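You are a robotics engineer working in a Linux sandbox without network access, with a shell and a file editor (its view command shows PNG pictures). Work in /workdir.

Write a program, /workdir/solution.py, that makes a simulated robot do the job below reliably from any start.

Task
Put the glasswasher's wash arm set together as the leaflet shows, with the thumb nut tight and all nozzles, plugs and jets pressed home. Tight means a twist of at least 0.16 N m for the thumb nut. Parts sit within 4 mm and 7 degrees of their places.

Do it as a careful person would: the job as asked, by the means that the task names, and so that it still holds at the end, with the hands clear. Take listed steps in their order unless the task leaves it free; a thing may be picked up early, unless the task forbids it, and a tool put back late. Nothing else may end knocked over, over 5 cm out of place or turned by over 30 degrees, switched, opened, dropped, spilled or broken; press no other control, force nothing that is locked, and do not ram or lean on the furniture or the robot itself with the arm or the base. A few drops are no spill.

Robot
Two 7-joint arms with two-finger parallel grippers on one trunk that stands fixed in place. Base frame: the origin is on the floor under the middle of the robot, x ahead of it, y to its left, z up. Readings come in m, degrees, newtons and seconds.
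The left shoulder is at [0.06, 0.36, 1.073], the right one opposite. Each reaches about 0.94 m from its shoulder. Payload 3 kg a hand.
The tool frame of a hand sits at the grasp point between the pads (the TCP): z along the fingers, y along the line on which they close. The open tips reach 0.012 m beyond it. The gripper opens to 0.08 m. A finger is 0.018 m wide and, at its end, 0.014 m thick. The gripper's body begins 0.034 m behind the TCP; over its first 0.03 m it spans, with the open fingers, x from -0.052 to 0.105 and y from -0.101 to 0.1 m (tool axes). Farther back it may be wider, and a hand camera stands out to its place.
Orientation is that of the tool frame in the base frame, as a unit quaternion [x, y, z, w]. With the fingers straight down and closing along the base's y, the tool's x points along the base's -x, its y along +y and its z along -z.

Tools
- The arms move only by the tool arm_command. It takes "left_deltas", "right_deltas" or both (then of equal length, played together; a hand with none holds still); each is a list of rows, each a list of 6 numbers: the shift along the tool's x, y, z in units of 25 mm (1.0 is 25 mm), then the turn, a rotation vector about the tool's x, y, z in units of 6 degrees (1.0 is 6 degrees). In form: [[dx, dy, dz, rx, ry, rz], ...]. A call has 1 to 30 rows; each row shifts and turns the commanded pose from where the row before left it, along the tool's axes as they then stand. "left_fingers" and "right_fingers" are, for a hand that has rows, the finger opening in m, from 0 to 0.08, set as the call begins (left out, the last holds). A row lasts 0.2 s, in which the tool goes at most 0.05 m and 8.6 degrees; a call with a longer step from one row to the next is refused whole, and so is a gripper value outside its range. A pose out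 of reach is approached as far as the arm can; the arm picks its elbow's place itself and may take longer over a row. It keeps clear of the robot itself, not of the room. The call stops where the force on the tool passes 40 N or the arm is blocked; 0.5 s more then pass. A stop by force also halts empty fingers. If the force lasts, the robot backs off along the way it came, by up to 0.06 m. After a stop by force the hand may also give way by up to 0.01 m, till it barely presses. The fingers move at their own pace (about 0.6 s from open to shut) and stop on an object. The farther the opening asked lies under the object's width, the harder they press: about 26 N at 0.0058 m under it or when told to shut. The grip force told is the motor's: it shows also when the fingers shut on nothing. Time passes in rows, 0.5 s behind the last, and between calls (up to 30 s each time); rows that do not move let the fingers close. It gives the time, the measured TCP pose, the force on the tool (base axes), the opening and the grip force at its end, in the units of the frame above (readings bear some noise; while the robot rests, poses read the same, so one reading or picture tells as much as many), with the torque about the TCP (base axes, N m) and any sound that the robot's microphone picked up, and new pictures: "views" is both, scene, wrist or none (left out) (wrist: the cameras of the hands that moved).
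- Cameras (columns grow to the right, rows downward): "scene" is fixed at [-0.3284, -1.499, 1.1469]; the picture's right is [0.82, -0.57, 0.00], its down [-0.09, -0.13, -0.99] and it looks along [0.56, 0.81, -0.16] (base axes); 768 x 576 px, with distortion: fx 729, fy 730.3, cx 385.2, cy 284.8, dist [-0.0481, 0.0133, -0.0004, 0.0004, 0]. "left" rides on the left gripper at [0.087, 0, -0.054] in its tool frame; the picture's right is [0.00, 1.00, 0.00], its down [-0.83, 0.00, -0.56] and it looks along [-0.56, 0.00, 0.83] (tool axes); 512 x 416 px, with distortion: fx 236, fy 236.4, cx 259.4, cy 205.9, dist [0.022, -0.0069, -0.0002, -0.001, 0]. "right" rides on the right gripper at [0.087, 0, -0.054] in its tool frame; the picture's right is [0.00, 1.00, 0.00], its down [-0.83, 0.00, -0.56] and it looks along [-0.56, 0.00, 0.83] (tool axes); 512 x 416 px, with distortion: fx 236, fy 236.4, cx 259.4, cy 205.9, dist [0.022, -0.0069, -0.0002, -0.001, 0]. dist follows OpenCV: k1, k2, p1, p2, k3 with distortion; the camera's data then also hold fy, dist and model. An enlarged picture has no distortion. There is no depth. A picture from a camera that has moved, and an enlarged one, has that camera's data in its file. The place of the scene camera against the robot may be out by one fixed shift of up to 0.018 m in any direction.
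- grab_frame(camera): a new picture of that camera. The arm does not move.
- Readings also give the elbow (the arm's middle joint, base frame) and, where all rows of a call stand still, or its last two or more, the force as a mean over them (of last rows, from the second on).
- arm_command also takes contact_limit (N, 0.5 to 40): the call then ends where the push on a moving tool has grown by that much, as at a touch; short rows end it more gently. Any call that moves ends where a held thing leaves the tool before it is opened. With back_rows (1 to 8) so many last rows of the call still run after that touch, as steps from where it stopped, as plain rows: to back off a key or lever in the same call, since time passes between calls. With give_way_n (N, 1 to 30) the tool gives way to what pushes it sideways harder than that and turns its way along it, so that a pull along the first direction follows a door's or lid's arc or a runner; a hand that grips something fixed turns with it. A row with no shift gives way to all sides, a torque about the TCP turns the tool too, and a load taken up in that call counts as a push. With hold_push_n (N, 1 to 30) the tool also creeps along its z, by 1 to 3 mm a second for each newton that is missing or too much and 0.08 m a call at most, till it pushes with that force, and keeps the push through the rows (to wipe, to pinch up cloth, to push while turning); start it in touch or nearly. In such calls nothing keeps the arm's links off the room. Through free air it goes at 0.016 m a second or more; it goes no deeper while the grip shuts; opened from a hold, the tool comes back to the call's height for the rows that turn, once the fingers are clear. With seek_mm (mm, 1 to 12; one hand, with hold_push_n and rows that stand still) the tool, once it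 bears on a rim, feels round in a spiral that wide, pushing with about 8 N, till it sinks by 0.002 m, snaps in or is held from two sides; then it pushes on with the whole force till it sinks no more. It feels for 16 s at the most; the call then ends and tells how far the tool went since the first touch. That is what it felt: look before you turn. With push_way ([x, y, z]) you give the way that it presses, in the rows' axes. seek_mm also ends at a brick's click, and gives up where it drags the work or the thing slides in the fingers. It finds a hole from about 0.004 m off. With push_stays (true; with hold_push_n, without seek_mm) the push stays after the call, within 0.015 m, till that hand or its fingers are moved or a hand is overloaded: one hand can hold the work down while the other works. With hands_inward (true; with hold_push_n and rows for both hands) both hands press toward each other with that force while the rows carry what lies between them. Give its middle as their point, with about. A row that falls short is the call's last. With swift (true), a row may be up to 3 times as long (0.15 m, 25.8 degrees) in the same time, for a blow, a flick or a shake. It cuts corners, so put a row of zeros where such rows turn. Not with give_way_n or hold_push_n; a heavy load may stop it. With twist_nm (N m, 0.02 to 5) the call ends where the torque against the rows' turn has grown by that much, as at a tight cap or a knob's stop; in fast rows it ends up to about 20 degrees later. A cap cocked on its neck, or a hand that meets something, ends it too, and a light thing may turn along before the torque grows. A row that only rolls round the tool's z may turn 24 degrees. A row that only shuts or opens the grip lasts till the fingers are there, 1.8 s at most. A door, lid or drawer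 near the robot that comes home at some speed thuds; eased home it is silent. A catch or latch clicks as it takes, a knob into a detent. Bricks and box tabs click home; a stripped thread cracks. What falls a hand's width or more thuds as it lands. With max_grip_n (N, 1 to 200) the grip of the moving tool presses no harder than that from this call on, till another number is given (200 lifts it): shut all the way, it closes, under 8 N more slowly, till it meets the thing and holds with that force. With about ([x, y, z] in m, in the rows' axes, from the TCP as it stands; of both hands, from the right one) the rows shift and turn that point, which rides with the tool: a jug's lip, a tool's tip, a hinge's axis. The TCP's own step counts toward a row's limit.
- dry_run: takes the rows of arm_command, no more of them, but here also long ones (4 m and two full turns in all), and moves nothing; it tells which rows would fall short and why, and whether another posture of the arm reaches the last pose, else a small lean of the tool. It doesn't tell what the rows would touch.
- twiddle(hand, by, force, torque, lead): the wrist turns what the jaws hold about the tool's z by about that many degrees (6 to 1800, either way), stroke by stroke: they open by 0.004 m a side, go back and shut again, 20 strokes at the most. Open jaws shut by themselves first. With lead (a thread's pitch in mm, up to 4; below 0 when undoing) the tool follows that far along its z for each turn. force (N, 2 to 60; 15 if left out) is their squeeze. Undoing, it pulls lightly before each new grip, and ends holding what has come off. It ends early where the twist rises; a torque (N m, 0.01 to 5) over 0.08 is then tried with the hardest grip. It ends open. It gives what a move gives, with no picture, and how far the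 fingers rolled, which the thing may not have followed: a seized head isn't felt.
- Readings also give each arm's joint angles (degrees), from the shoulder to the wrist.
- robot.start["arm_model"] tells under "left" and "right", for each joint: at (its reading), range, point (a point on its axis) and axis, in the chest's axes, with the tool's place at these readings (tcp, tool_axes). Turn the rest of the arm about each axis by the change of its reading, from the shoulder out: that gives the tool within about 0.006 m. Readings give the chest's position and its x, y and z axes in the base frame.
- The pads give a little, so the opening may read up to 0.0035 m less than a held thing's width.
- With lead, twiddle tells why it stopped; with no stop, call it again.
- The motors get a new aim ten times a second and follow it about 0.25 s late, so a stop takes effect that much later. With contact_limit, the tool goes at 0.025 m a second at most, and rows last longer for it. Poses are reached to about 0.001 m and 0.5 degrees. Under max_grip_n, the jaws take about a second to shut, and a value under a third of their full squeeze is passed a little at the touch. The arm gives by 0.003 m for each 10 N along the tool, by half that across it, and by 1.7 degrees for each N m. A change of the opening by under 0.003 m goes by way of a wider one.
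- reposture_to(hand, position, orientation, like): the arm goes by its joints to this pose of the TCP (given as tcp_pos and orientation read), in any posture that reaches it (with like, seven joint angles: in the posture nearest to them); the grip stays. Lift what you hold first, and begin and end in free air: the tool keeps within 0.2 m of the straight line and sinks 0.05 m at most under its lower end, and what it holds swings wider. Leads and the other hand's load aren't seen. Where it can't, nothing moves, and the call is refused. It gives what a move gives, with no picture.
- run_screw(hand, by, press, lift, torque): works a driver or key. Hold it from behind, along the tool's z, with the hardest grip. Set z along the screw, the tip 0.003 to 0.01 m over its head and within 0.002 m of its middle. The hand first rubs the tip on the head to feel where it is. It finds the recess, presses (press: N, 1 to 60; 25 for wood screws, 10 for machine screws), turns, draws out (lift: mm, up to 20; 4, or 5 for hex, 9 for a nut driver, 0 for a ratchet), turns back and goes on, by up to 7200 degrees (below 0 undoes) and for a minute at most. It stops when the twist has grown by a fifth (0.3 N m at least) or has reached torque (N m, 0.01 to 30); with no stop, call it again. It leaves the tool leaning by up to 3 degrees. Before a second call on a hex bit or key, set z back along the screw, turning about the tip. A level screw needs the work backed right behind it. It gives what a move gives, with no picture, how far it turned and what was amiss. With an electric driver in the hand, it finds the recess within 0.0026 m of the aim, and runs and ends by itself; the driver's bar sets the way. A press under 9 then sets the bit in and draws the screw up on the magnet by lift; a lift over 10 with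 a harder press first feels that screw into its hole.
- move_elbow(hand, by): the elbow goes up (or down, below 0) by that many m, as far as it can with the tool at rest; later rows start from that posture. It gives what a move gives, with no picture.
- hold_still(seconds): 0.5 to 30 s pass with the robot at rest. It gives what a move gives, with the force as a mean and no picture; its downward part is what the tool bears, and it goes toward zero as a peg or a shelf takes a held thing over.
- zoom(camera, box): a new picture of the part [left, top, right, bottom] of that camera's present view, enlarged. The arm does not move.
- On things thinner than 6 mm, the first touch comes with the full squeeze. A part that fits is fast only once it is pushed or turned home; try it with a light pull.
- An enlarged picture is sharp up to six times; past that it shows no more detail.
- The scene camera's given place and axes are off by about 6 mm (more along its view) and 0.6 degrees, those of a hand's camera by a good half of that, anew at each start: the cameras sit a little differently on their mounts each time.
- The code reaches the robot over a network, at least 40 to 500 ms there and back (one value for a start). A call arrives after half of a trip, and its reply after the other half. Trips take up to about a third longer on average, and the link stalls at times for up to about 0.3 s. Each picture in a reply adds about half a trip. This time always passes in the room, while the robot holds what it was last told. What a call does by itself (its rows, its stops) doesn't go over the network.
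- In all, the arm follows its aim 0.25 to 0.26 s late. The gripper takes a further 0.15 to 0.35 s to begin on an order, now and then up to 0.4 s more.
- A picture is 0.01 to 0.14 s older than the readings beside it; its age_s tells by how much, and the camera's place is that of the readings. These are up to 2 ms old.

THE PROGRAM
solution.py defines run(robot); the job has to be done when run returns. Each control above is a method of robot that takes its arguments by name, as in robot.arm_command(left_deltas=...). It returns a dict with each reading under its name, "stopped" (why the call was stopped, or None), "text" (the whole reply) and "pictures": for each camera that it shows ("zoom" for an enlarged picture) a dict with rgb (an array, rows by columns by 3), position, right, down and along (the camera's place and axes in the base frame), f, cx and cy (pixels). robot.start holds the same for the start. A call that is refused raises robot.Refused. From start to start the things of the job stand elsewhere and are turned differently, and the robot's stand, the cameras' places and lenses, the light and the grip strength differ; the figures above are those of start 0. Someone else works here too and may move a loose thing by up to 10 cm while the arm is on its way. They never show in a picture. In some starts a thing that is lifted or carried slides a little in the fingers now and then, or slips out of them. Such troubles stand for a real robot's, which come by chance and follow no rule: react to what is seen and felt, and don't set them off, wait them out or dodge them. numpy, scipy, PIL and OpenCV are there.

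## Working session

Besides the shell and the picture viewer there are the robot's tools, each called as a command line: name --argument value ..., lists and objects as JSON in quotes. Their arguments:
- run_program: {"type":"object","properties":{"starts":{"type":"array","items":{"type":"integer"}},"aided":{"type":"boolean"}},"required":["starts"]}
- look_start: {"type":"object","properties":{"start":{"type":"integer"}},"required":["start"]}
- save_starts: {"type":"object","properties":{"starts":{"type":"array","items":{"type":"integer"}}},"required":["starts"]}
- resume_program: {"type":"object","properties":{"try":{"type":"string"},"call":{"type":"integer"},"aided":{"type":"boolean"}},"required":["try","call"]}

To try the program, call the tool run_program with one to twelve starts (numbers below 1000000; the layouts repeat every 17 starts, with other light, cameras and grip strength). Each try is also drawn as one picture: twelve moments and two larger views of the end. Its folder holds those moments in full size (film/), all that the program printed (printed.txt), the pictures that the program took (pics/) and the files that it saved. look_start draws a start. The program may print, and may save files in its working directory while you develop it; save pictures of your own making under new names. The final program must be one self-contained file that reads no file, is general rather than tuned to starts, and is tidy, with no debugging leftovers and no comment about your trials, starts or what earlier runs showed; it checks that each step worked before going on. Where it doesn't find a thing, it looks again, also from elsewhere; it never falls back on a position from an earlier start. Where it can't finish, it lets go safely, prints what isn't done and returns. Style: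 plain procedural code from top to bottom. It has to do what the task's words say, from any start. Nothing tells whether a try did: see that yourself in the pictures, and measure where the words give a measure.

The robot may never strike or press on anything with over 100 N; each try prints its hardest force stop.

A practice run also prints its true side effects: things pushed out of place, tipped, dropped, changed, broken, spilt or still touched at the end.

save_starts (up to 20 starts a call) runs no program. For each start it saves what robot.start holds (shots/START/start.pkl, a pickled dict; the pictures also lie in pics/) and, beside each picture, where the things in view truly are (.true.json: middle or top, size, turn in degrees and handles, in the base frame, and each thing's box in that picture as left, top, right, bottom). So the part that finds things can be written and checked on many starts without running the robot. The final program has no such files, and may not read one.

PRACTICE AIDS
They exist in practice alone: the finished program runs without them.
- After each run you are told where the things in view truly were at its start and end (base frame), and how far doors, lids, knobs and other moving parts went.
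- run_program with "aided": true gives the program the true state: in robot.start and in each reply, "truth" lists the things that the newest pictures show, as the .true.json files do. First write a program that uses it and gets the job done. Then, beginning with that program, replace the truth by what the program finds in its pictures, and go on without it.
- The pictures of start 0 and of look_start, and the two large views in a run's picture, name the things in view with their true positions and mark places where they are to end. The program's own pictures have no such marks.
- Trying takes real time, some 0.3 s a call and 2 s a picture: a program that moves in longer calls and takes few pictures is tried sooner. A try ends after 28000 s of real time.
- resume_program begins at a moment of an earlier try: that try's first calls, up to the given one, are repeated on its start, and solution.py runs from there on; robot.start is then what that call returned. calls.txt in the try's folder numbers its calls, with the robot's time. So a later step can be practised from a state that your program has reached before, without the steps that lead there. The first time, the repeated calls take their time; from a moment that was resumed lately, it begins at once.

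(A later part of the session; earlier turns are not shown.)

```bash
cd /workdir && ls && wc -l src/* && cat dev/mk.sh && cat dev/devlog.py
```

```text
__pycache__
dev
mosaic.py
pics
runs
shots
solution.py
src
start0
   104 src/10_base.py
   134 src/20_motion.py
   103 src/30_camera.py
    86 src/35_shapes.py
   187 src/40_fit.py
   314 src/50_room.py
   234 src/60_find.py
   223 src/65_survey.py
   295 src/70_plan.py
   272 src/80_handle.py
   416 src/85_mount.py
  2368 total
#!/bin/bash
cd /workdir; cat src/*.py $( [ -n "$1" ] && echo dev/devlog.py ) $( [ -n "$1" ] && [ "$1" != log ] && echo dev/$1.py ) > solution.py; python3 -m py_compile solution.py && wc -l solution.py
# ---- dev logging
import pickle as _pk, time as _tm, sys as _sy, traceback as _tb
_LOG=open('log.txt','w'); _REC=open('rec.pkl','wb'); _N=[0]; _V=[0]; _DEPTH=[0]; _TRUTH=[None]
def _fmt(x):
    if isinstance(x,dict) and 'kind' in x: return f"<{x['kind']} {np.round(x['place'][:3,3]*1000,1).tolist()}>"
    if isinstance(x,np.ndarray) and x.shape==(4,4): return f"P{np.round(x[:3,3]*1000,1).tolist()}z{np.round(x[:3,2],3).tolist()}y{bearing(x[:3,0]):.1f}"
    if isinstance(x,np.ndarray): return str(np.round(x,4).tolist()) if x.size<10 else f'arr{x.shape}'
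    if isinstance(x,(float,np.floating)): return str(round(float(x),4))
    if isinstance(x,dict): return f"v{x.get('id','?')}"
    if isinstance(x,(list,tuple)): return '('+', '.join(map(_fmt,x[:6]))+')'
    return str(x)
def dbg(*a): print(' '*_DEPTH[0]+' '.join(map(_fmt,a)),file=_LOG,flush=True)
def _rec(**k): _pk.dump(dict(k,n=_N[0]),_REC); _REC.flush()
_call=call; _CAP=1400; _OVER=[]; _WALL={}; _T0=_tm.time()
class _Stop(Exception): pass
def call(control,**a):
    if _N[0]>_CAP and not _OVER: _OVER.append(1); raise _Stop()
    w0=_tm.time()
    try: r=_call(control,**a)
    except Exception as e:
        dbg('REFUSED',control,e); raise
    _N[0]+=1; _WALL[control]=_WALL.get(control,np.zeros(2))+[1,_tm.time()-w0]
    if r.get('truth'): _TRUTH[0]=r['truth']
    if control in('zoom','grab_frame'): return r
    extra=[l for l in r['text'].split('\n') if not l.startswith(('left_','right_','chest','time_s','left joints','right joints'))]
    hs=[h for h in HANDS if h+'_deltas' in a or a.get('hand')==h] or HANDS
    o=' '.join(f"{k.replace('left_','').replace('right_','').replace('deltas','n')}={len(v) if k.endswith('deltas') else _fmt(v)}" for k,v in a.items())
    s=f"#{_N[0]} t={r.get('time_s')} {control.replace('arm_command','')} {o} "
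    if control!='dry_run':
      for h in hs: s+=f"| {h[0]} p{np.round(np.array(r[h+'_tcp_pos'])*1000,1).tolist()} F{r[h+'_ft_force']} T{r[h+'_torque']} w{r[h+'_grip_width']*1000:.1f} g{r[h+'_finger_force']} q{[round(x) for x in r[h+'_joint angles']]}"
    dbg(s, r.get('stopped') or '', *extra)
    return r
def _keep_view(v):
    if 'id' not in v:
        _V[0]+=1; v['id']=_V[0]
        meta={k:x for k,x in v.items() if k not in('rgb','smooth','edges','hsv','in front')}
        meta['opening']=opening(v['hand']); meta['load']=[(next(k for k in SHAPES if SHAPES[k] is b),q) for b,q in v['in front'][1:]]
        _rec(what='view',view=meta,truth=_TRUTH[0],jpg=cv2.imencode('.jpg',np.clip(v['rgb'],0,255).astype('u1'),[1,96,cv2.IMWRITE_JPEG_SAMPLING_FACTOR,cv2.IMWRITE_JPEG_SAMPLING_FACTOR_444])[1])
    return v
def _wrap_view(f):
    def g(*a,**k): return _keep_view(f(*a,**k))
    return g
look=_wrap_view(look); look_over=_wrap_view(look_over); look_wide=_wrap_view(look_wide)
_fit=fit
def fit(shape,place,views,shift,tilt,axes=np.eye(3),blockers=()):
    p,s=_fit(shape,place,views,shift,tilt,axes,blockers)
    kind=next((k for k in SHAPES if SHAPES[k] is shape),'other'); who=_sy._getframe(1).f_code.co_name
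    if who.startswith('<'): who=_sy._getframe(2).f_code.co_name
    ids=[v.get('id') for v in views]
    _rec(what='fit',kind=kind,who=who,start=place,place=p,support=s,ids=ids,shift=shift,tilt=tilt,axes=axes,blockers=[(next((k for k in SHAPES if SHAPES[k] is b),None),q) for b,q in blockers])
    if not _QUIET[0]:
        t=''
        if _TRUTH[0] and kind!='other':
            m=middle_of(dict(kind=kind,place=p)); c=[x for x in _TRUTH[0] if _NAMES.get(x['name'])==kind and 'centre' in x]
            if c:
                e=min((m-x['centre'] for x in c),key=np.linalg.norm)*1000
                t=f"err{np.round(e,1).tolist()}" if np.linalg.norm(e)<30 else 'err?'
        dbg(f"fit {who} {kind} v{ids} s={s:.2f} d{np.round((p-place)[:3,3]*1000,1).tolist()} r{np.round(rotation_vector(p[:3,:3]@place[:3,:3].T),1).tolist()} {t}")
    return p,s
_NAMES={'spindle hub':'hub','intake strainer':'strainer','bearing ring':'ring','wash arm':'wash arm','rinse arm':'rinse arm','thumb nut':'nut','wash nozzle':'nozzle','flushing plug':'plug','rinse jet':'jet'}
_QUIET=[0]; _TR=[]; _SAME=4
def _state(tag): _rec(what='state',tag=tag,bench={k:v for k,v in bench.items() if k not in('fixed','leaflet')},rig={k:v for k,v in rig.items() if k not in('robot','reading','lens')},reading={k:v for k,v in rig['reading'].items() if k!='pictures'})
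def _trace(name,quiet=False,state=False):
    f=globals()[name]
    def g(*a,**k):
        if state: _state(name)
        if not quiet: dbg('>',name,*a)
        _DEPTH[0]+=1; _QUIET[0]+=quiet; t=_tm.process_time()
        try: r=f(*a,**k)
        except Trouble as e:
            if not hasattr(e,'seen'):
                e.seen=1; dbg('!! TROUBLE',name,e); _TR.append((str(e),sum(bool(t.get('home')) for t in bench['things'])))
                if _SAME and _TR.count(_TR[-1])>=_SAME and not _OVER: _OVER.append(1); raise _Stop()
            raise
        finally: _DEPTH[0]-=1; _QUIET[0]-=quiet
        if r is not None or quiet: dbg('<',name,r if name not in('views_from_above',) else '',f'{_tm.process_time()-t:.1f}s')
        if name=='recognise':
            for th in bench['things']: dbg('  ',th,th['place'][:3,2],'on' if th.get('on') else '')
        return r
    globals()[name]=g
for _n in 'calibrate survey feel_table feel_height measure_hub examine inspect_side take put_down withdraw spin_arms slide_on start_nut tighten_nut insert press_home peg_over_hole press_in stands_in_hole let_go follow_tray height_over_seat add_part ease_over work_past unwind drag dip_in went_in'.split():
    if _n in globals(): _trace(_n,state=_n in('put_down','insert','take','press_home','examine','slide_on','height_over_seat','stands_in_hole','measure_hub','start_nut','topple','spin_arms'))
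for _n in 'recognise best_spin best_resting_place'.split(): _trace(_n,quiet=True,state=True)
_run=run
def run(robot):
    try: _run(robot)
    except _Stop: print('dev cap reached')
    except BaseException:
        dbg(_tb.format_exc()); raise
    finally:
        _state('end'); dbg('calls',_N[0],'views',_V[0],'cpu',_tm.process_time(),'wall',_tm.time()-_T0,'rss',__import__('resource').getrusage(0).ru_maxrss//1000,str({k:np.round(v).tolist() for k,v in _WALL.items()}))
```

```bash
cd /workdir; ls runs | tail -20; df -h /workdir | tail -1; free -m
```

```text
015_start31
015_start33
016_start18
016_start20
016_start21
016_start22
016_start25
016_start28
016_start30
016_start31
016_start33
017_start35
017_start37
017_start38
017_start39
017_start41
017_start42
017_start43
017_start47
017_start50
/dev/vda        252G  5.2G   76G   7% /
               total        used        free      shared  buff/cache   available
Mem:            3987         359        3396          13         473        3628
Swap:              0           0           0
```

```bash
cd /workdir && cat src/10_base.py src/20_motion.py src/30_camera.py src/35_shapes.py
```

```text
"""Puts the glasswasher's wash arm set together.

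Lengths are metres and angles degrees. A pose is a 4 x 4 matrix in the base frame.
"""
import itertools

import cv2
import numpy as np
from scipy.ndimage import binary_fill_holes
from scipy.spatial import KDTree
from scipy.spatial.transform import Rotation

MM = 0.001
HANDS = ("left", "right")
SIDE = {"left": 1, "right": -1}
OTHER = {"left": "right", "right": "left"}
UP = np.array([0.0, 0.0, 1.0])
FINGERS_DOWN = np.diag([-1.0, 1.0, -1.0])

# What is known of the robot and of the bench. run() fills both.
rig = {}
bench = {}


class Trouble(Exception):
    """A step did not work."""


def first(entry):
    return entry[0]


def second(entry):
    return entry[1]


# ---------------------------------------------------------------- geometry

def unit(v):
    v = np.asarray(v, float)
    return v / max(np.linalg.norm(v), 1e-12)


def turn(axis, degrees):
    return Rotation.from_rotvec(unit(axis) * np.radians(degrees)).as_matrix()


def turn_between(a, b):
    """The least rotation that takes direction a to direction b."""
    axis = np.cross(a, b)
    if np.linalg.norm(axis) < 1e-9:
        axis = np.cross(a, [0.6, 0.64, 0.48])
    return turn(axis, angle_between(a, b))


def angle_between(a, b):
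    return np.degrees(np.arccos(np.clip(unit(a) @ unit(b), -1, 1)))


def rotation_vector(rotation):
    return Rotation.from_matrix(rotation).as_rotvec(degrees=True)


def wrap(angle, period=360):
    return (angle + period / 2) % period - period / 2


def bearing(v):
    return np.degrees(np.arctan2(v[1], v[0]))


def level(yaw):
    """The level unit vector with this bearing."""
    return turn(UP, yaw)[:, 0]


def pose(position=(0, 0, 0), rotation=np.eye(3)):
    result = np.eye(4)
    result[:3, :3] = rotation
    result[:3, 3] = position
    return result


def inverse(p):
    return pose(-p[:3, :3].T @ p[:3, 3], p[:3, :3].T)


def apply(p, points):
    return np.asarray(points, float) @ p[:3, :3].T + p[:3, 3]


def shifted(p, by):
    return pose(p[:3, 3] + by, p[:3, :3])


def distance(a, b):
    return np.linalg.norm(a[:3, 3] - b[:3, 3])


def hand_rotation(yaw=0, pitch=0, roll=0):
    """Fingers down. Yaw is the way the camera faces, and pitch lifts its gaze."""
    return turn(UP, yaw) @ FINGERS_DOWN @ turn([0, 1, 0], -pitch) @ turn([1, 0, 0], roll)


# ---------------------------------------------------------------- moving the arms

def call(control, **arguments):
    reply = getattr(rig["robot"], control)(**arguments)
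    if "left_tcp_pos" in reply:
        rig["reading"] = reply
    rig["snaps"] += "snap" in str(reply.get("heard"))
    return reply


def tcp(hand):
    reading = rig["reading"]
    return pose(reading[hand + "_tcp_pos"], Rotation.from_quat(reading[hand + "_orientation"]).as_matrix())


def opening(hand):
    return rig["reading"][hand + "_grip_width"]


def squeeze(hand):
    return rig["reading"][hand + "_finger_force"]


def force(hand):
    return np.array(rig["reading"][hand + "_ft_force"])


def shoulder(hand):
    return np.array(rig["reading"]["chest position"]) + [0.06, 0.36 * SIDE[hand], 0]


def stretch(hand, goal):
    """How far the wrist is from the shoulder at this pose. The arm is straight at 0.72 m."""
    wrist = goal[:3, 3] - 0.207 * goal[:3, 2] - shoulder(hand)
    along = wrist @ goal[:3, 2]
    return np.hypot(along, np.linalg.norm(wrist - along * goal[:3, 2]) - 0.088)


def wrist_bend(hand, goal):
    """How far the hand is bent down from the line of the forearm, with the elbow up. The joint ends at -33 degrees."""
    along, length = goal[:3, 2], stretch(hand, goal)
    wrist = goal[:3, 3] - 0.207 * along - shoulder(hand)
    outward = unit(wrist * [1, 1, 0])
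    wrist -= 0.088 * unit(wrist - (wrist @ along) * along)
    hand_slope, arm_slope = (np.arctan2(-v[2], v @ outward) for v in (along, wrist))
    return np.degrees(hand_slope - arm_slope - np.arccos(min((length ** 2 + 0.0476) / (0.7856 * length), 1))) - 12


def heading(hand, goal):
    """The hand's yaw, counted through the range of its last joint."""
    quaternion = Rotation.from_matrix(goal[:3, :3] @ FINGERS_DOWN).as_quat()
    middle = bearing(goal[:3, 3] - shoulder(hand)) - 45 * SIDE[hand]
    return middle + wrap(np.degrees(2 * np.arctan2(quaternion[2], quaternion[3])) - middle)


def line(hand, start, goal, pace=0.04, swing=8.0):
    """Poses along the straight way from start to goal, turning the way the wrist can."""
    yaws = [heading(hand, p) for p in (start, goal)]
    leans = [rotation_vector(turn(UP, -yaw) @ p[:3, :3] @ FINGERS_DOWN) for yaw, p in zip(yaws, (start, goal))]
    angle = np.hypot(yaws[1] - yaws[0], np.linalg.norm(leans[1] - leans[0]))
    count = int(np.ceil(max(distance(start, goal) / pace, angle / swing, 1)))
    poses = []
    for share in np.arange(1, count + 1) / count:
        lean = Rotation.from_rotvec(leans[0] + share * (leans[1] - leans[0]), degrees=True).as_matrix()
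        rotation = turn(UP, yaws[0] + share * (yaws[1] - yaws[0])) @ lean @ FINGERS_DOWN
        poses.append(pose(start[:3, 3] + share * (goal[:3, 3] - start[:3, 3]), rotation))
    return poses


def path(hand, start, goals, pace=0.04, swing=8.0):
    poses = [start]
    for goal in goals:
        poses += line(hand, poses[-1], goal, pace, swing)
    return poses


def rows_of(poses):
    """The rows through these poses, and where they end. The robot rounds each row, so the next makes up for that."""
    rows, here = [], poses[0]
    for goal in poses[1:]:
        step = inverse(here) @ goal
        shift, rotation = step[:3, 3].round(4), rotation_vector(step[:3, :3]).round(2)
        rows.append([*map(float, shift / 0.025), *map(float, rotation / 6)])
        here = here @ pose(shift, Rotation.from_rotvec(rotation, degrees=True).as_matrix())
    return rows, here


def move(hand, *goals, pace=0.04, swing=8.0, rest=0, fingers=None, **options):
    """Moves the hand in straight lines through the goals. Returns why it stopped early, or None."""
    rows, end = rows_of(path(hand, rig["aim"][hand], goals, pace, swing))
    rows += [[0.0] * 6] * rest
    if fingers is not None:
        options[hand + "_fingers"] = float(np.clip(fingers, 0, 0.08))
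    stopped = None
    while rows and not stopped:
        reply = call("arm_command", **{hand + "_deltas": rows[:30]}, **options)
        stopped = reply["stopped"] or ("out of reach" if "out of reach" in reply["text"] else None)
        rows = rows[30:]
    strayed = distance(tcp(hand), end) > 6 * MM
    rig["aim"][hand] = tcp(hand) if stopped or strayed or "hold_push_n" in options else end
    return stopped


def fail_at(hand, tool, reason):
    """Notes a pose as one to be shunned in later plans, and reports the trouble."""
    rig["failed"][hand].append(tool)
    raise Trouble(reason)


def ease_down(hand, goal, lifts):
    """Comes down on the goal in steps (mm above it). Each makes up for part of the error that the last one left."""
    for lift in lifts:
        stopped = move(hand, shifted(goal, lift * MM * UP), rest=1)
        if stopped:
            fail_at(hand, goal, f"the {hand} hand was stopped on its way down ({stopped})")
        aim, here = rig["aim"][hand], tcp(hand)
        error = np.concatenate([(here - aim)[:3, 3], rotation_vector(here[:3, :3] @ aim[:3, :3].T)])
        rig["aim"][hand] = nudged(aim, error * (0.5 if lift > 10 else 0.25), np.eye(3))


def push_down(hand, newtons):
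    """Presses straight down for a moment."""
    move(hand, rig["aim"][hand], rest=8, hold_push_n=newtons, push_way=[float(v) for v in -tcp(hand)[2, :3]])


def lift_hand(hand, height, **options):
    return move(hand, shifted(rig["aim"][hand], height * UP), pace=0.012, rest=1, **options)


def set_fingers(hand, width, **options):
    move(hand, rig["aim"][hand], fingers=width, **options)
    return opening(hand)


# ---------------------------------------------------------------- cameras

def given_pose(picture):
    axes = np.column_stack([picture["right"], picture["down"], picture["along"]])
    return pose(picture["position"], Rotation.from_matrix(axes).as_matrix())


def view_of(hand, picture):
    """A picture with its camera's corrected pose, the pose of the hand, and the fingers and the load in front of it."""
    given = given_pose(picture)
    tool, load = given @ inverse(rig["mount"][hand]), load_of(hand)
    in_front = [(fingers_shape(opening(hand)), tool)]
    if load:
        in_front.append((SHAPES[load["kind"]], tool @ load["in hand"]))
    rgb = np.ascontiguousarray(picture["rgb"])
    f, middle = picture["f"], np.array([picture["cx"], picture["cy"]])
    if "dist" in picture:
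        lens = np.array([[f, 0, middle[0]], [0, picture["fy"], middle[1]], [0, 0, 1]])
        plain = np.array([[f, 0, middle[0]], [0, f, middle[1]], [0, 0, 1]])
        rgb = cv2.undistort(rgb, lens, np.array(picture["dist"], float), None, plain)
    return {"hand": hand, "rgb": rgb, "f": f, "middle": middle, "camera": given @ rig["correction"][hand],
            "tool": tool, "in front": in_front}


def camera_at(hand, tool):
    return tool @ rig["mount"][hand] @ rig["correction"][hand]


def project(view, points):
    local = apply(inverse(view["camera"]), points)
    return local[..., :2] / np.maximum(local[..., 2:], 0.01) * view["f"] + view["middle"]


def rays(view, pixels):
    flat = (np.asarray(pixels, float) - view["middle"]) / view["f"]
    return np.concatenate([flat, np.ones_like(flat[..., :1])], axis=-1) @ view["camera"][:3, :3].T


def at_height(view, pixels, z):
    origin, ray = view["camera"][:3, 3], rays(view, pixels)
    return origin + ray * ((z - origin[2]) / np.minimum(ray[..., 2:], -1e-3))


def look(hand, points, margin=0.01):
    """An enlarged picture that takes in these points and a margin round them."""
    lens = rig["lens"][hand]
    size = np.array(lens["rgb"].shape[1::-1], float)
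    local = apply(inverse(camera_at(hand, tcp(hand))), np.reshape(points, (-1, 3)))
    depth = np.maximum(local[:, 2:], 0.03)
    pixels = local[:, :2] / depth * lens["f"] + [lens["cx"], lens["cy"]]
    spare = margin / depth * lens["f"]
    low = np.clip((pixels - spare).min(axis=0), 0, size)
    high = np.clip((pixels + spare).max(axis=0), 0, size)
    half = size * np.clip(((high - low) / size).max(), 1 / 6, 1) / 2
    middle = np.clip((low + high) / 2, half, size - half)
    box = [int(round(v)) for v in (*(middle - half), *(middle + half))]
    return view_of(hand, call("zoom", camera=hand, box=box)["pictures"]["zoom"])


def look_over(hand):
    """The part of the camera's field that the fingers leave free, pieced together from enlargements."""
    lens = rig["lens"][hand]
    height, width = lens["rgb"].shape[:2]
    across, down = int(0.42 * width), int(0.42 * height)
    tiles = []
    for left, top in itertools.product((width // 2 - across + 2, width // 2 - 2), (0, down - 4)):
        box = [left, top, left + across, top + down]
        tiles.append(view_of(hand, call("zoom", camera=hand, box=box)["pictures"]["zoom"]))
    whole = dict(tiles[0], rgb=np.zeros((int(1.95 * height), int(1.96 * width), 3), np.float32))
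    for tile in tiles:
        scale = whole["f"] / tile["f"]
        placing = np.column_stack([scale * np.eye(2), whole["middle"] - scale * tile["middle"]])
        size = whole["rgb"].shape[1::-1]
        piece = cv2.warpAffine(tile["rgb"], placing, size, borderMode=cv2.BORDER_REPLICATE).astype(np.float32)
        covered = cv2.warpAffine(np.ones(tile["rgb"].shape[:2], np.uint8), placing, size, flags=cv2.INTER_NEAREST) > 0
        shared = covered & (whole["rgb"].min(axis=-1) > 10)
        gain = np.median(whole["rgb"][shared] / (piece[shared] + 0.5)) if shared.any() else 1
        whole["rgb"][covered] = gain * piece[covered]
    return dict(whole, rgb=np.uint8(whole["rgb"].round().clip(0, 255)))


def look_wide(hand):
    return view_of(hand, call("grab_frame", camera=hand)["pictures"][hand])


def calibrate(hand):
    """Finds the camera's colour cast, and how it really sits on the hand from the way it sees the open fingers."""
    lens = rig["lens"][hand] = call("grab_frame", camera=hand)["pictures"][hand]
    mount = rig["mount"][hand] = inverse(tcp(hand)) @ given_pose(lens)
    rig["correction"][hand] = np.eye(4)
    colours = np.float32(lens["rgb"]).reshape(-1, 3)
    greys = colours[(colours.max(axis=1) < 250) & (colours.min(axis=1) > np.maximum(0.7 * colours.max(axis=1), 40))]
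    rig["white"][hand] = np.median(greys.mean(axis=1, keepdims=True) / greys, axis=0)
    fingers = dict(fingers_shape(opening(hand)), boxes=[])
    views = []
    for edges in np.split(fingers["lines"], 2):
        view = look(hand, apply(tcp(hand), edges), 10 * MM)
        views.append({"rgb": view["rgb"], "f": view["f"], "middle": view["middle"], "camera": mount, "in front": []})
    seen, support = fit(fingers, np.eye(4), views, (9, 9, 16), 0.5, mount[:3, :3])
    rig["correction"][hand] = inverse(seen @ mount) @ mount
    return support > 0.6


# ---------------------------------------------------------------- the shapes of things (mm)

def make_shape(profile=(), rims=(), lines=(), boxes=(), holes=()):
    """A shape in its own frame: z is up and the origin is in the middle of its underside.

    profile: (radius, z) of a turned body; boxes: (low corner, high corner); holes: (x, radius, floor z).
    Its visible edges are the profile's outline, rims (x, radius, z) and lines (one end, other end).
    """
    parts = {"profile": profile, "rims": rims, "lines": lines, "boxes": boxes, "holes": holes}
    return {name: np.array(value, float) * MM for name, value in parts.items()}


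def on_both_fingers(points, width):
    one = np.array(points) + [0, width / 2 / MM, 0]
    return np.concatenate([one, one * [1, -1, 1]])


def finger_blocks(width):
    """Boxes round the two fingers (tool frame) when they are this far apart."""
    blocks = [[(-9.5, -1, -7.5), (9.5, 15, 12)], [(-10.5, 8, -15), (10.5, 21, -7)], [(-11, 11, -34), (11, 27, -15)]]
    return np.sort(on_both_fingers(blocks, width), axis=1)


def fingers_shape(width):
    """The two fingers, with the edges of theirs that the hand's camera sees."""
    edges = [[(6.50, -1.26, 10.59), (6.51, 8.06, 10.84)], [(9.11, 9.41, 6.17), (9.11, 9.47, -6.02)],
             [(8.55, 8.00, -6.87), (-8.55, 7.99, -6.90)], [(-9.30, 7.59, -6.10), (-9.30, 0.50, -5.91)],
             [(-8.86, 0.22, -5.83), (-8.64, 0.05, -0.27)], [(-8.92, 8.41, -7.32), (-10.05, 16.38, -21.19)],
             [(9.05, 16.10, -7.34), (10.42, 23.65, -20.71)]]
    return make_shape(lines=on_both_fingers(edges, width), boxes=finger_blocks(width))


def turned_shape(profile, rims, bore=None):
    return make_shape(profile, [(0, radius, z) for radius, z in rims], holes=[(0, bore, -1)] if bore else ())


def peg_shape(stem, shoulder, head, crown, height, dot=None):
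    """A head on a stem, given by their radii and the heights where the head begins and ends."""
    profile = [(stem - 1.2, 0), (stem, 1.2), (stem, shoulder), (head, shoulder + 0.01), (head, height - 3), (crown, height)]
    return turned_shape(profile, profile[:2] + profile[3:] + ([(dot, height)] if dot else []))


def bar_shape(length, width, height, holes, saddle=False):
    """An arm along x. Its holes are (distance from the middle, radius) on either side of the bore."""
    low, high = (-length / 2, -width / 2, 0), (length / 2, width / 2, height)
    corners = [np.where(choice, high, low) for choice in itertools.product((0, 1), repeat=3)]
    lines = [(corners[i], corners[i + k]) for i in range(8) for k in (1, 2, 4) if not i & k]
    boxes = [(low, high)]
    for side in (-1, 1) if saddle else ():
        cheek = [(11.7 * side, 16.01), (11.7 * side, 22.7), (15.8 * side, 27.2), (16.4 * side, 27.2), (16.4 * side, 16.01)]
        lines += [((x, -12, z), (x, 12, z)) for x, z in cheek[:2] + cheek[3:]]
        lines += [((a[0], y, a[1]), (b[0], y, b[1])) for y in (-12, 12) for a, b in zip(cheek, cheek[1:])]
        boxes += [np.sort([(inner * side, -12, 16), (16.4 * side, 12, top)], axis=0) for inner, top in ((11.7, 22.7), (14.8, 25.8))]
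    holes = [(0, 7.4, -1)] + [(side * x, radius, 4) for side in (-1, 1) for x, radius in holes]
    return make_shape(rims=[(x, radius, height) for x, radius, _ in holes], lines=lines, boxes=boxes, holes=holes)


SPINDLE = [(7, 34.01), (7, 79), (5.7, 81), (3.7, 81.01), (3.7, 92.6), (2.95, 94)]
SHAPES = {
    "hub": turned_shape([(78, 0), (78, 3), (71.5, 12), (20.3, 12.01), (20.3, 30), (18, 34), *SPINDLE],
                        [(78, 3), (71.5, 12), (20.3, 12.02), (18, 34), (7, 34.02), (5.7, 81), (2.95, 94)]),
    "spindle": turned_shape(SPINDLE, [(5.7, 81), (2.95, 94)]),
    "strainer": turned_shape([(28.8, 0), (28.8, 20)], [(28.8, 0), (28.8, 20), (22.7, 20)], 20.6),
    "ring": turned_shape([(14.9, 0), (14.9, 8)], [(14.9, 0), (14.9, 8), (7.45, 7)], 7.45),
    "wash arm": bar_shape(292, 32, 16, [(40, 4.7), (69, 4.7), (98, 4.7), (130, 7.15)], saddle=True),
    "rinse arm": bar_shape(244, 21.6, 14, [(58, 3.8), (108, 3.8)]),
    "nut": turned_shape([(10.8, 0), (10.8, 16), (16.6, 16.01), (16.6, 25.8), (14.5, 28)],
                        [(10.8, 0), (16.6, 16.02), (16.6, 25.8), (14.5, 28)]),
    "nozzle": peg_shape(4.5, 10, 7.5, 5.7, 25, 2.95),
    "plug": peg_shape(6.9, 10, 11, 9.4, 23),
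    "jet": peg_shape(3.5, 9, 6.1, 4.1, 23, 1.15),
}
COUNTS = {"hub": 1, "wash arm": 1, "rinse arm": 1, "strainer": 1, "nozzle": 6, "plug": 2, "jet": 4, "nut": 1, "ring": 2}
PEGS = ("nozzle", "plug", "jet")
ARMS = ("wash arm", "rinse arm")

# The leaflet: what goes on the spindle, with the height of its seat, and then which holes of which arm the pegs take.
STACK = (("strainer", 12), ("ring", 34), ("wash arm", 42), ("rinse arm", 58), ("ring", 72), ("nut", 81))
HOLES = {"nozzle": ("wash arm", (40, 69, 98)), "plug": ("wash arm", (130,)), "jet": ("rinse arm", (58, 108))}
BOSS_SHOULDER = 30 * MM
SPINDLE_SHOULDER = 79 * MM
SPINDLE_TOP = 94 * MM
# How far a mounted arm tilts under a light push.
ARM_PLAY = 3.1
```

```bash
cd /workdir && cat src/80_handle.py
```

```text
# ---------------------------------------------------------------- taking parts up and putting them down

def outline_points(kind, place):
    """The points of a part that a picture of it should take in. Of an arm, that is its middle."""
    return apply(place, corners_of(np.clip(bounds(kind), -0.065, 0.065)[None]))


def held_place(hand):
    return tcp(hand) @ load_of(hand)["in hand"]


def hole_support(kind, place, views):
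    return edge_support(dict(SHAPES[kind], lines=[]), place, views)


def examine_turned(thing, view):
    """The pose of a loose part other than an arm, and the support for it."""
    kind, expected, middle = thing["kind"], thing["place"], middle_of(thing)
    starts, patch, blockers = [expected], None, others_near(thing)
    if kind in PEGS or attitude(expected) != "upright":
        seen = patches(view, kind, [other for other in standing() if other.get("on")])
        patch = min(seen, key=lambda patch: np.linalg.norm(patch["point"] - middle), default=None)
        if patch is None or np.linalg.norm(patch["point"] - middle) > 0.03:
            lose(thing, view["hand"])
        poses = [place for _, place in resting_poses(kind, [patch])]
        starts += [place for place in poses if attitude(place) != "lying"]
        starts += [place for place in poses if attitude(place) == "lying"][:3]
    fits = []
    for start in starts:
        spread, swivel = (6 if start is expected else 3), 8 * (attitude(start) == "lying")
        place, support = fit(SHAPES[kind], start, [view], (spread, spread, 0), (0, 0, swivel), blockers=blockers)
        likely = 0.08 * (start[:3, 2] @ expected[:3, 2]) + (agreement(patch, kind, place) if patch else 0)
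        fits.append((support + likely, place, support))
    _, place, support = max(fits, key=first)
    leaning, better = fit(SHAPES[kind], place, [view], (2, 2, 3), (11, 11, 0), blockers=blockers)
    return (leaning, better) if better > support + 0.12 else (place, support)


def examine_arm(arm, views):
    """The pose of a loose arm and the support for it, which is nil if its holes are not where they then should be."""
    kind, expected, blockers = arm["kind"], arm["place"], others_near(arm)
    spreads = ((2, 1.5, 1), 1.5) if arm.get("inspected") else (6, (8, 2.5, 2.5))
    axes = turn(UP, bearing(expected[:3, 0]))
    place, support = fit(SHAPES[kind], expected, views, *spreads, axes, blockers)
    for roll in (-28, 28) if support < 0.85 and len(views) == 1 and not arm.get("inspected") else ():
        start = rested(kind, middle_of(arm), rolled(kind, expected, roll)[:3, :3])
        leaning, better = fit(SHAPES[kind], start, views, 6, (12, 2.5, 2.5), axes, blockers)
        if better > support + 0.08:
            place, support = leaning, better
    return place, support * (abs(roll_of(place)) > 55 or hole_support(kind, place, views) > 0.3)


def examine(thing, views):
    """Finds how a loose thing really rests, from close views. Tells whether that is much as expected."""
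    kind, expected = thing["kind"], thing["place"]
    place, support = examine_arm(thing, views) if kind in ARMS else examine_turned(thing, views[0])
    if support < (0.55 if kind in ARMS else 0.4) or (support < 0.7 and colour_match(kind, place, views[0]) < 0.8):
        if kind not in ARMS or thing.get("inspected"):
            lose(thing, views[0]["hand"])
        thing["doubtful"] = True
        return False
    was, thing["place"] = middle_of(thing), place
    if np.linalg.norm(middle_of(thing) - was) > 0.02:
        lose(thing, views[0]["hand"])
    return distance(place, expected) < 8 * MM and angle_between(place[:3, 2], expected[:3, 2]) < 15


def fit_side(arm, views):
    """How sure it is that views from the side show a rolled arm, and its pose. Only its upper face has blind holes."""
    kind, middle = arm["kind"], middle_of(arm)
    bar, holes = dict(SHAPES[kind], rims=[]), dict(SHAPES[kind], lines=[], rims=SHAPES[kind]["rims"][1:])
    flat = rolled(kind, arm["place"], -roll_of(arm["place"]))
    fits = []
    for roll, aside in itertools.product((90, 35, 0, -35), (0, -0.013, 0.013)):
        start = rested(kind, middle + aside * flat[:3, 1], rolled(kind, flat, roll)[:3, :3])
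        place, support = fit(bar, start, views, (7, 7, 3), (8, 2, 2), flat[:3, :3])
        for flip in (0, 180) if roll == 90 else (0,):
            placed, seen = fit(holes, rolled(kind, place, flip), views, (16, 0.7, 0.7), 0, flat[:3, :3])
            fits.append((support + (seen - 0.45) * (seen > 0), placed))
    return max(fits, key=first)


def inspect_side(arm):
    """Looks across an arm that may lie on its side, to see which way its holes face."""
    kind, middle, points = arm["kind"], middle_of(arm), obstacles()
    views = []
    for side in (-90, 90):
        tools = [pose(middle + 0.09 * UP, hand_rotation(bearing(arm["place"][:3, 0]) + side + skew, pitch))
                 for pitch in (0, 15, -15) for skew in (0, -20, 20)]
        cost, tool, hand = min(((*easiest(hand, tools, 0.08, points), hand) for hand in HANDS), key=first)
        if np.isfinite(cost):
            travel(hand, tool, 0.08)
            views.append(look(hand, apply(arm["place"], [[-0.11, 0, 0], [0.11, 0, 0]])))
    if not views:
        raise Trouble(f"the {kind} is out of reach")
    sure, arm["place"] = fit_side(arm, views)
    arm["inspected"] = True
    if sure < 0.8:
        lose(arm, views[0]["hand"])


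def descend(hand, tool):
    """Lowers the open fingers round a thing."""
    ease_down(hand, tool, (30, 24))
    for pace, limit in ((6, 5), (2, 4)):
        move(hand, tool, pace=pace * MM, rest=1, contact_limit=limit)
        if tcp(hand)[2, 3] < tool[2, 3] + 3.5 * MM:
            return
    fail_at(hand, tool, "the fingers met something on their way down")


def clamped(thing, tool):
    """Where the flat pads bring a thing as they shut: midway between them, with its axis along them."""
    across, middle = tool[:3, 1], middle_of(thing)
    axis = thing["place"][:3, 0 if thing["kind"] in ARMS else 2]
    squared = turn_between(axis, axis - across * (axis @ across) * (abs(axis @ across) < 0.6))
    return pose(middle + across * ((tool[:3, 3] - middle) @ across), squared) @ shifted(thing["place"], -middle)


def take(hand, thing, tool):
    """Looks at a thing from above the planned grip, and takes it up if it rests as expected."""
    kind, was = thing["kind"], thing["place"]
    travel(hand, shifted(tool, HOVER * UP), span(thing, tool) + SPARE_OPENING)
    views = [look(hand, outline_points(kind, was), 0.018)]
    if not examine(thing, views):
        return
    planned = shifted(tool, (thing["place"] - was)[:3, 3])
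    options = [option for _, tools in grasps(thing, False) for option in tools]
    tool = min(options, key=lambda option: np.linalg.norm((option - planned)[:3] * [1, 1, 1, 20]))
    if np.isinf(grip_effort(hand, tool, thing, obstacles(but=thing))) and thing.get("looks", 0) < 3:
        thing["looks"] = thing.get("looks", 0) + 1
        return
    descend(hand, tool)
    if kind in ARMS:
        examine(thing, views + [look(hand, outline_points(kind, thing["place"]))])
    grip = set_fingers(hand, 0)
    view = look(hand, outline_points(kind, thing["place"]), 6 * MM)
    spreads = ((0.7, 1, 0.7), (10, 0.7, 1.5)) if kind in ARMS else ((1.5, 0.8, 0.4), 2)
    axes = turn(UP, bearing(view["tool"][:3, 1]) - 90)
    place, support = fit(SHAPES[kind], clamped(thing, view["tool"]), [view], *spreads, axes, others_near(thing))
    widest = span(thing, tool) + (5 if kind in ARMS else 1.5) * MM
    if not 0.7 * min(span(thing, tool), width_of(kind)) < grip < widest:
        let_go(hand)
        thing.update(doubtful=True, inspected=False)
        fail_at(hand, tool, f"the fingers did not get hold of the {kind}")
    thing.update({"held": hand, "grip": grip, "in hand": inverse(view["tool"]) @ place, "support": support})
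    thing["askew"] = thing.get("askew") or (kind in ARMS and abs(grip - width_of(kind)) > 1.8 * MM)
    lift_hand(hand, 0.035 if place[2, 3] < bench["table"] + 0.03 else 0.07)
    check_hold(hand)


def drag(thing):
    """Draws a part out of a spot that is too tight for a grip, with the shut fingertips resting on it."""
    kind, points, top = thing["kind"], obstacles(but=thing), top_of(thing)
    ways = [0.025 * level(yaw) for yaw in YAWS]
    way = max(ways, key=lambda way: sum(gap(bounds(kind)[None], shifted(thing["place"], share * way), points)
                                        for share in (0.25, 0.5, 1)))
    tools = [pinch(top - 0.2 * way, hand_rotation(yaw), top[2]) for yaw in YAWS]
    cost, tool, hand = min(((*easiest(hand, tools, 0.0, points), hand) for hand in HANDS), key=first)
    if not np.isfinite(cost):
        raise Trouble(f"the {kind} cannot be gripped where it is")
    travel(hand, shifted(tool, HOVER * UP), 0.0)
    if examine(thing, [look(hand, outline_points(kind, thing["place"]), 0.018)]):
        tool = shifted(tool, top_of(thing) - top)
        ease_down(hand, tool, (14, 6))
        move(hand, shifted(tool, -3 * MM * UP), pace=1 * MM, contact_limit=2.5)
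        pressed = shifted(rig["aim"][hand], -0.8 * MM * UP)
        move(hand, pressed, shifted(pressed, way), pace=2.5 * MM, rest=1)
        lift_hand(hand, HOVER)
        thing["place"] = shifted(thing["place"], 0.7 * way)


def look_with_load(hand, points, margin=8 * MM):
    """A view of the hand's load and these points. Notes it if the load has slid in the fingers."""
    check_hold(hand)
    thing = load_of(hand)
    view = look(hand, np.vstack([outline_points(thing["kind"], held_place(hand)), points]), margin)
    shape, start = view["in front"].pop()
    axes, blockers = view["tool"][:3, :3], others_near({"place": start})
    place, support = fit(shape, start, [view], 0.4, (0.3, 0.7, 0.3), axes, blockers)
    if support < max(thing["support"] - 0.1, 0.6):
        slid, better = fit(shape, start, [view], (6, 0.5, 8), (3, 20, 1), axes, blockers)
        if better > max(support + 0.1, 0.45) and colour_match(thing["kind"], slid, view) > 0.8:
            place, support, thing["support"] = slid, better, better
    thing.update({"in hand": inverse(view["tool"]) @ place, "support": max(support, thing["support"])})
    view["in front"].append((shape, place))
    return view


def let_go(hand, lift=0.06, wider=SPARE_OPENING):
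    """Opens the fingers a little and lifts the hand. Fingers that still pinch or catch something open further."""
    if load_of(hand):
        load_of(hand)["held"] = None
    clear = shifted(rig["aim"][hand], lift * UP)
    for _ in range(3):
        move(hand, rig["aim"][hand], rest=1, fingers=opening(hand) + wider)
        if squeeze(hand) < 3 and not move(hand, clear, pace=5 * MM, rest=1, contact_limit=6):
            return
    raise Trouble(f"the {hand} hand does not come free")


def ease_over(hand):
    """Lets an arm that stands tilted on its edge sink onto its back between the loosened fingers."""
    away = -unit(held_place(hand)[:3, 2] * [1, 1, 0])
    set_fingers(hand, opening(hand) + 6 * MM)
    move(hand, shifted(rig["aim"][hand], 8 * MM * away + 1 * MM * UP), pace=1 * MM, rest=1, contact_limit=6)
    move(hand, shifted(rig["aim"][hand], 10 * MM * away + 8 * MM * UP), pace=2 * MM, fingers=0.03, contact_limit=6)


def put_down(hand):
    """Puts the hand's load on a free spot, turned as near as may be to the way it is wanted."""
    check_hold(hand)
    thing = load_of(hand)
    tool, place = best_resting_place(hand, thing)
    travel(hand, shifted(tool, 0.04 * UP))
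    move(hand, shifted(tool, 8 * MM * UP), pace=8 * MM, contact_limit=6)
    move(hand, shifted(tool, -2 * MM * UP), pace=1 * MM, rest=1, contact_limit=2.5)
    if laying_lean(thing)[1]:
        ease_over(hand)
    thing.update(place=place, moves=thing.get("moves", 0) + 1, looks=0, askew=False, doubtful=False, inspected=False)
    let_go(hand)


def withdraw():
    """Lifts the hands clear and puts down what they hold. A load that is held fast is left where it is."""
    for hand in HANDS:
        thing = load_of(hand)
        low = tcp(hand)[2, 3] < bench["table"] + 0.15
        if low and "force" in str(lift_hand(hand, 0.05, contact_limit=12)) and thing:
            let_go(hand)
            forget(thing)
    for hand in filter(load_of, HANDS):
        put_down(hand)


def track_arm(hand, arm, point):
    """Looks at a mounted arm round this point, notes how far it has turned and returns its pose."""
    view = look_with_load(hand, [point], 0.04) if load_of(hand) else look(hand, [point], 0.045)
    return follow_arm(arm, view)


def spin_arms(degrees):
    """Turns the mounted arms on the spindle, with one of them loose between the open fingers."""
    wash, points = mounted("wash arm")[0], obstacles()
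    home = wash["place"]
    shares = np.linspace(0, 1, int(abs(degrees) / 5) + 2)
    spins = [home @ pose(rotation=turn(UP, share * degrees)) @ inverse(home) for share in shares]
    best = (np.inf, None, None, None)
    free_hands = [hand for hand in HANDS if not load_of(hand)]
    for arm, hand in itertools.product([wash, *mounted("rinse arm")], free_hands):
        radius, tips = (0.113, 0.005) if arm is wash else (0.083, 0.004)
        for end, facing, pitch in itertools.product((0, 180), (0, 180), (0, 15, -15)):
            tools = [spin @ arm["place"] @ pinch(radius * level(end), hand_rotation(facing, pitch), tips) for spin in spins]
            cost = abs(pitch) / 15 + max(strain(hand, tool) for tool in tools)
            cost += effort(hand, tools[0], width_of(arm["kind"]) + SPARE_OPENING, points, best[0] - cost)
            best = min(best, (cost, hand, arm, tools), key=first)
    cost, hand, arm, tools = best
    if not np.isfinite(cost):
        raise Trouble("the arms cannot be turned")
    travel(hand, shifted(tools[0], 0.05 * UP), width_of(arm["kind"]) + SPARE_OPENING)
    track_arm(hand, arm, tools[0][:3, 3])
    tools = [wash["place"] @ inverse(home) @ tool for tool in tools]
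    descend(hand, tools[0])
    set_fingers(hand, width_of(arm["kind"]) + 3 * MM)
    stopped = move(hand, *tools[1:], rest=3)
    let_go(hand)
    if stopped:
        fail_at(hand, tools[0], "the hand was stopped while turning the arms")
    put_at(wash, wash["place"] @ pose(rotation=turn(UP, degrees)))
    track_arm(hand, arm, tools[-1][:3, 3])
```

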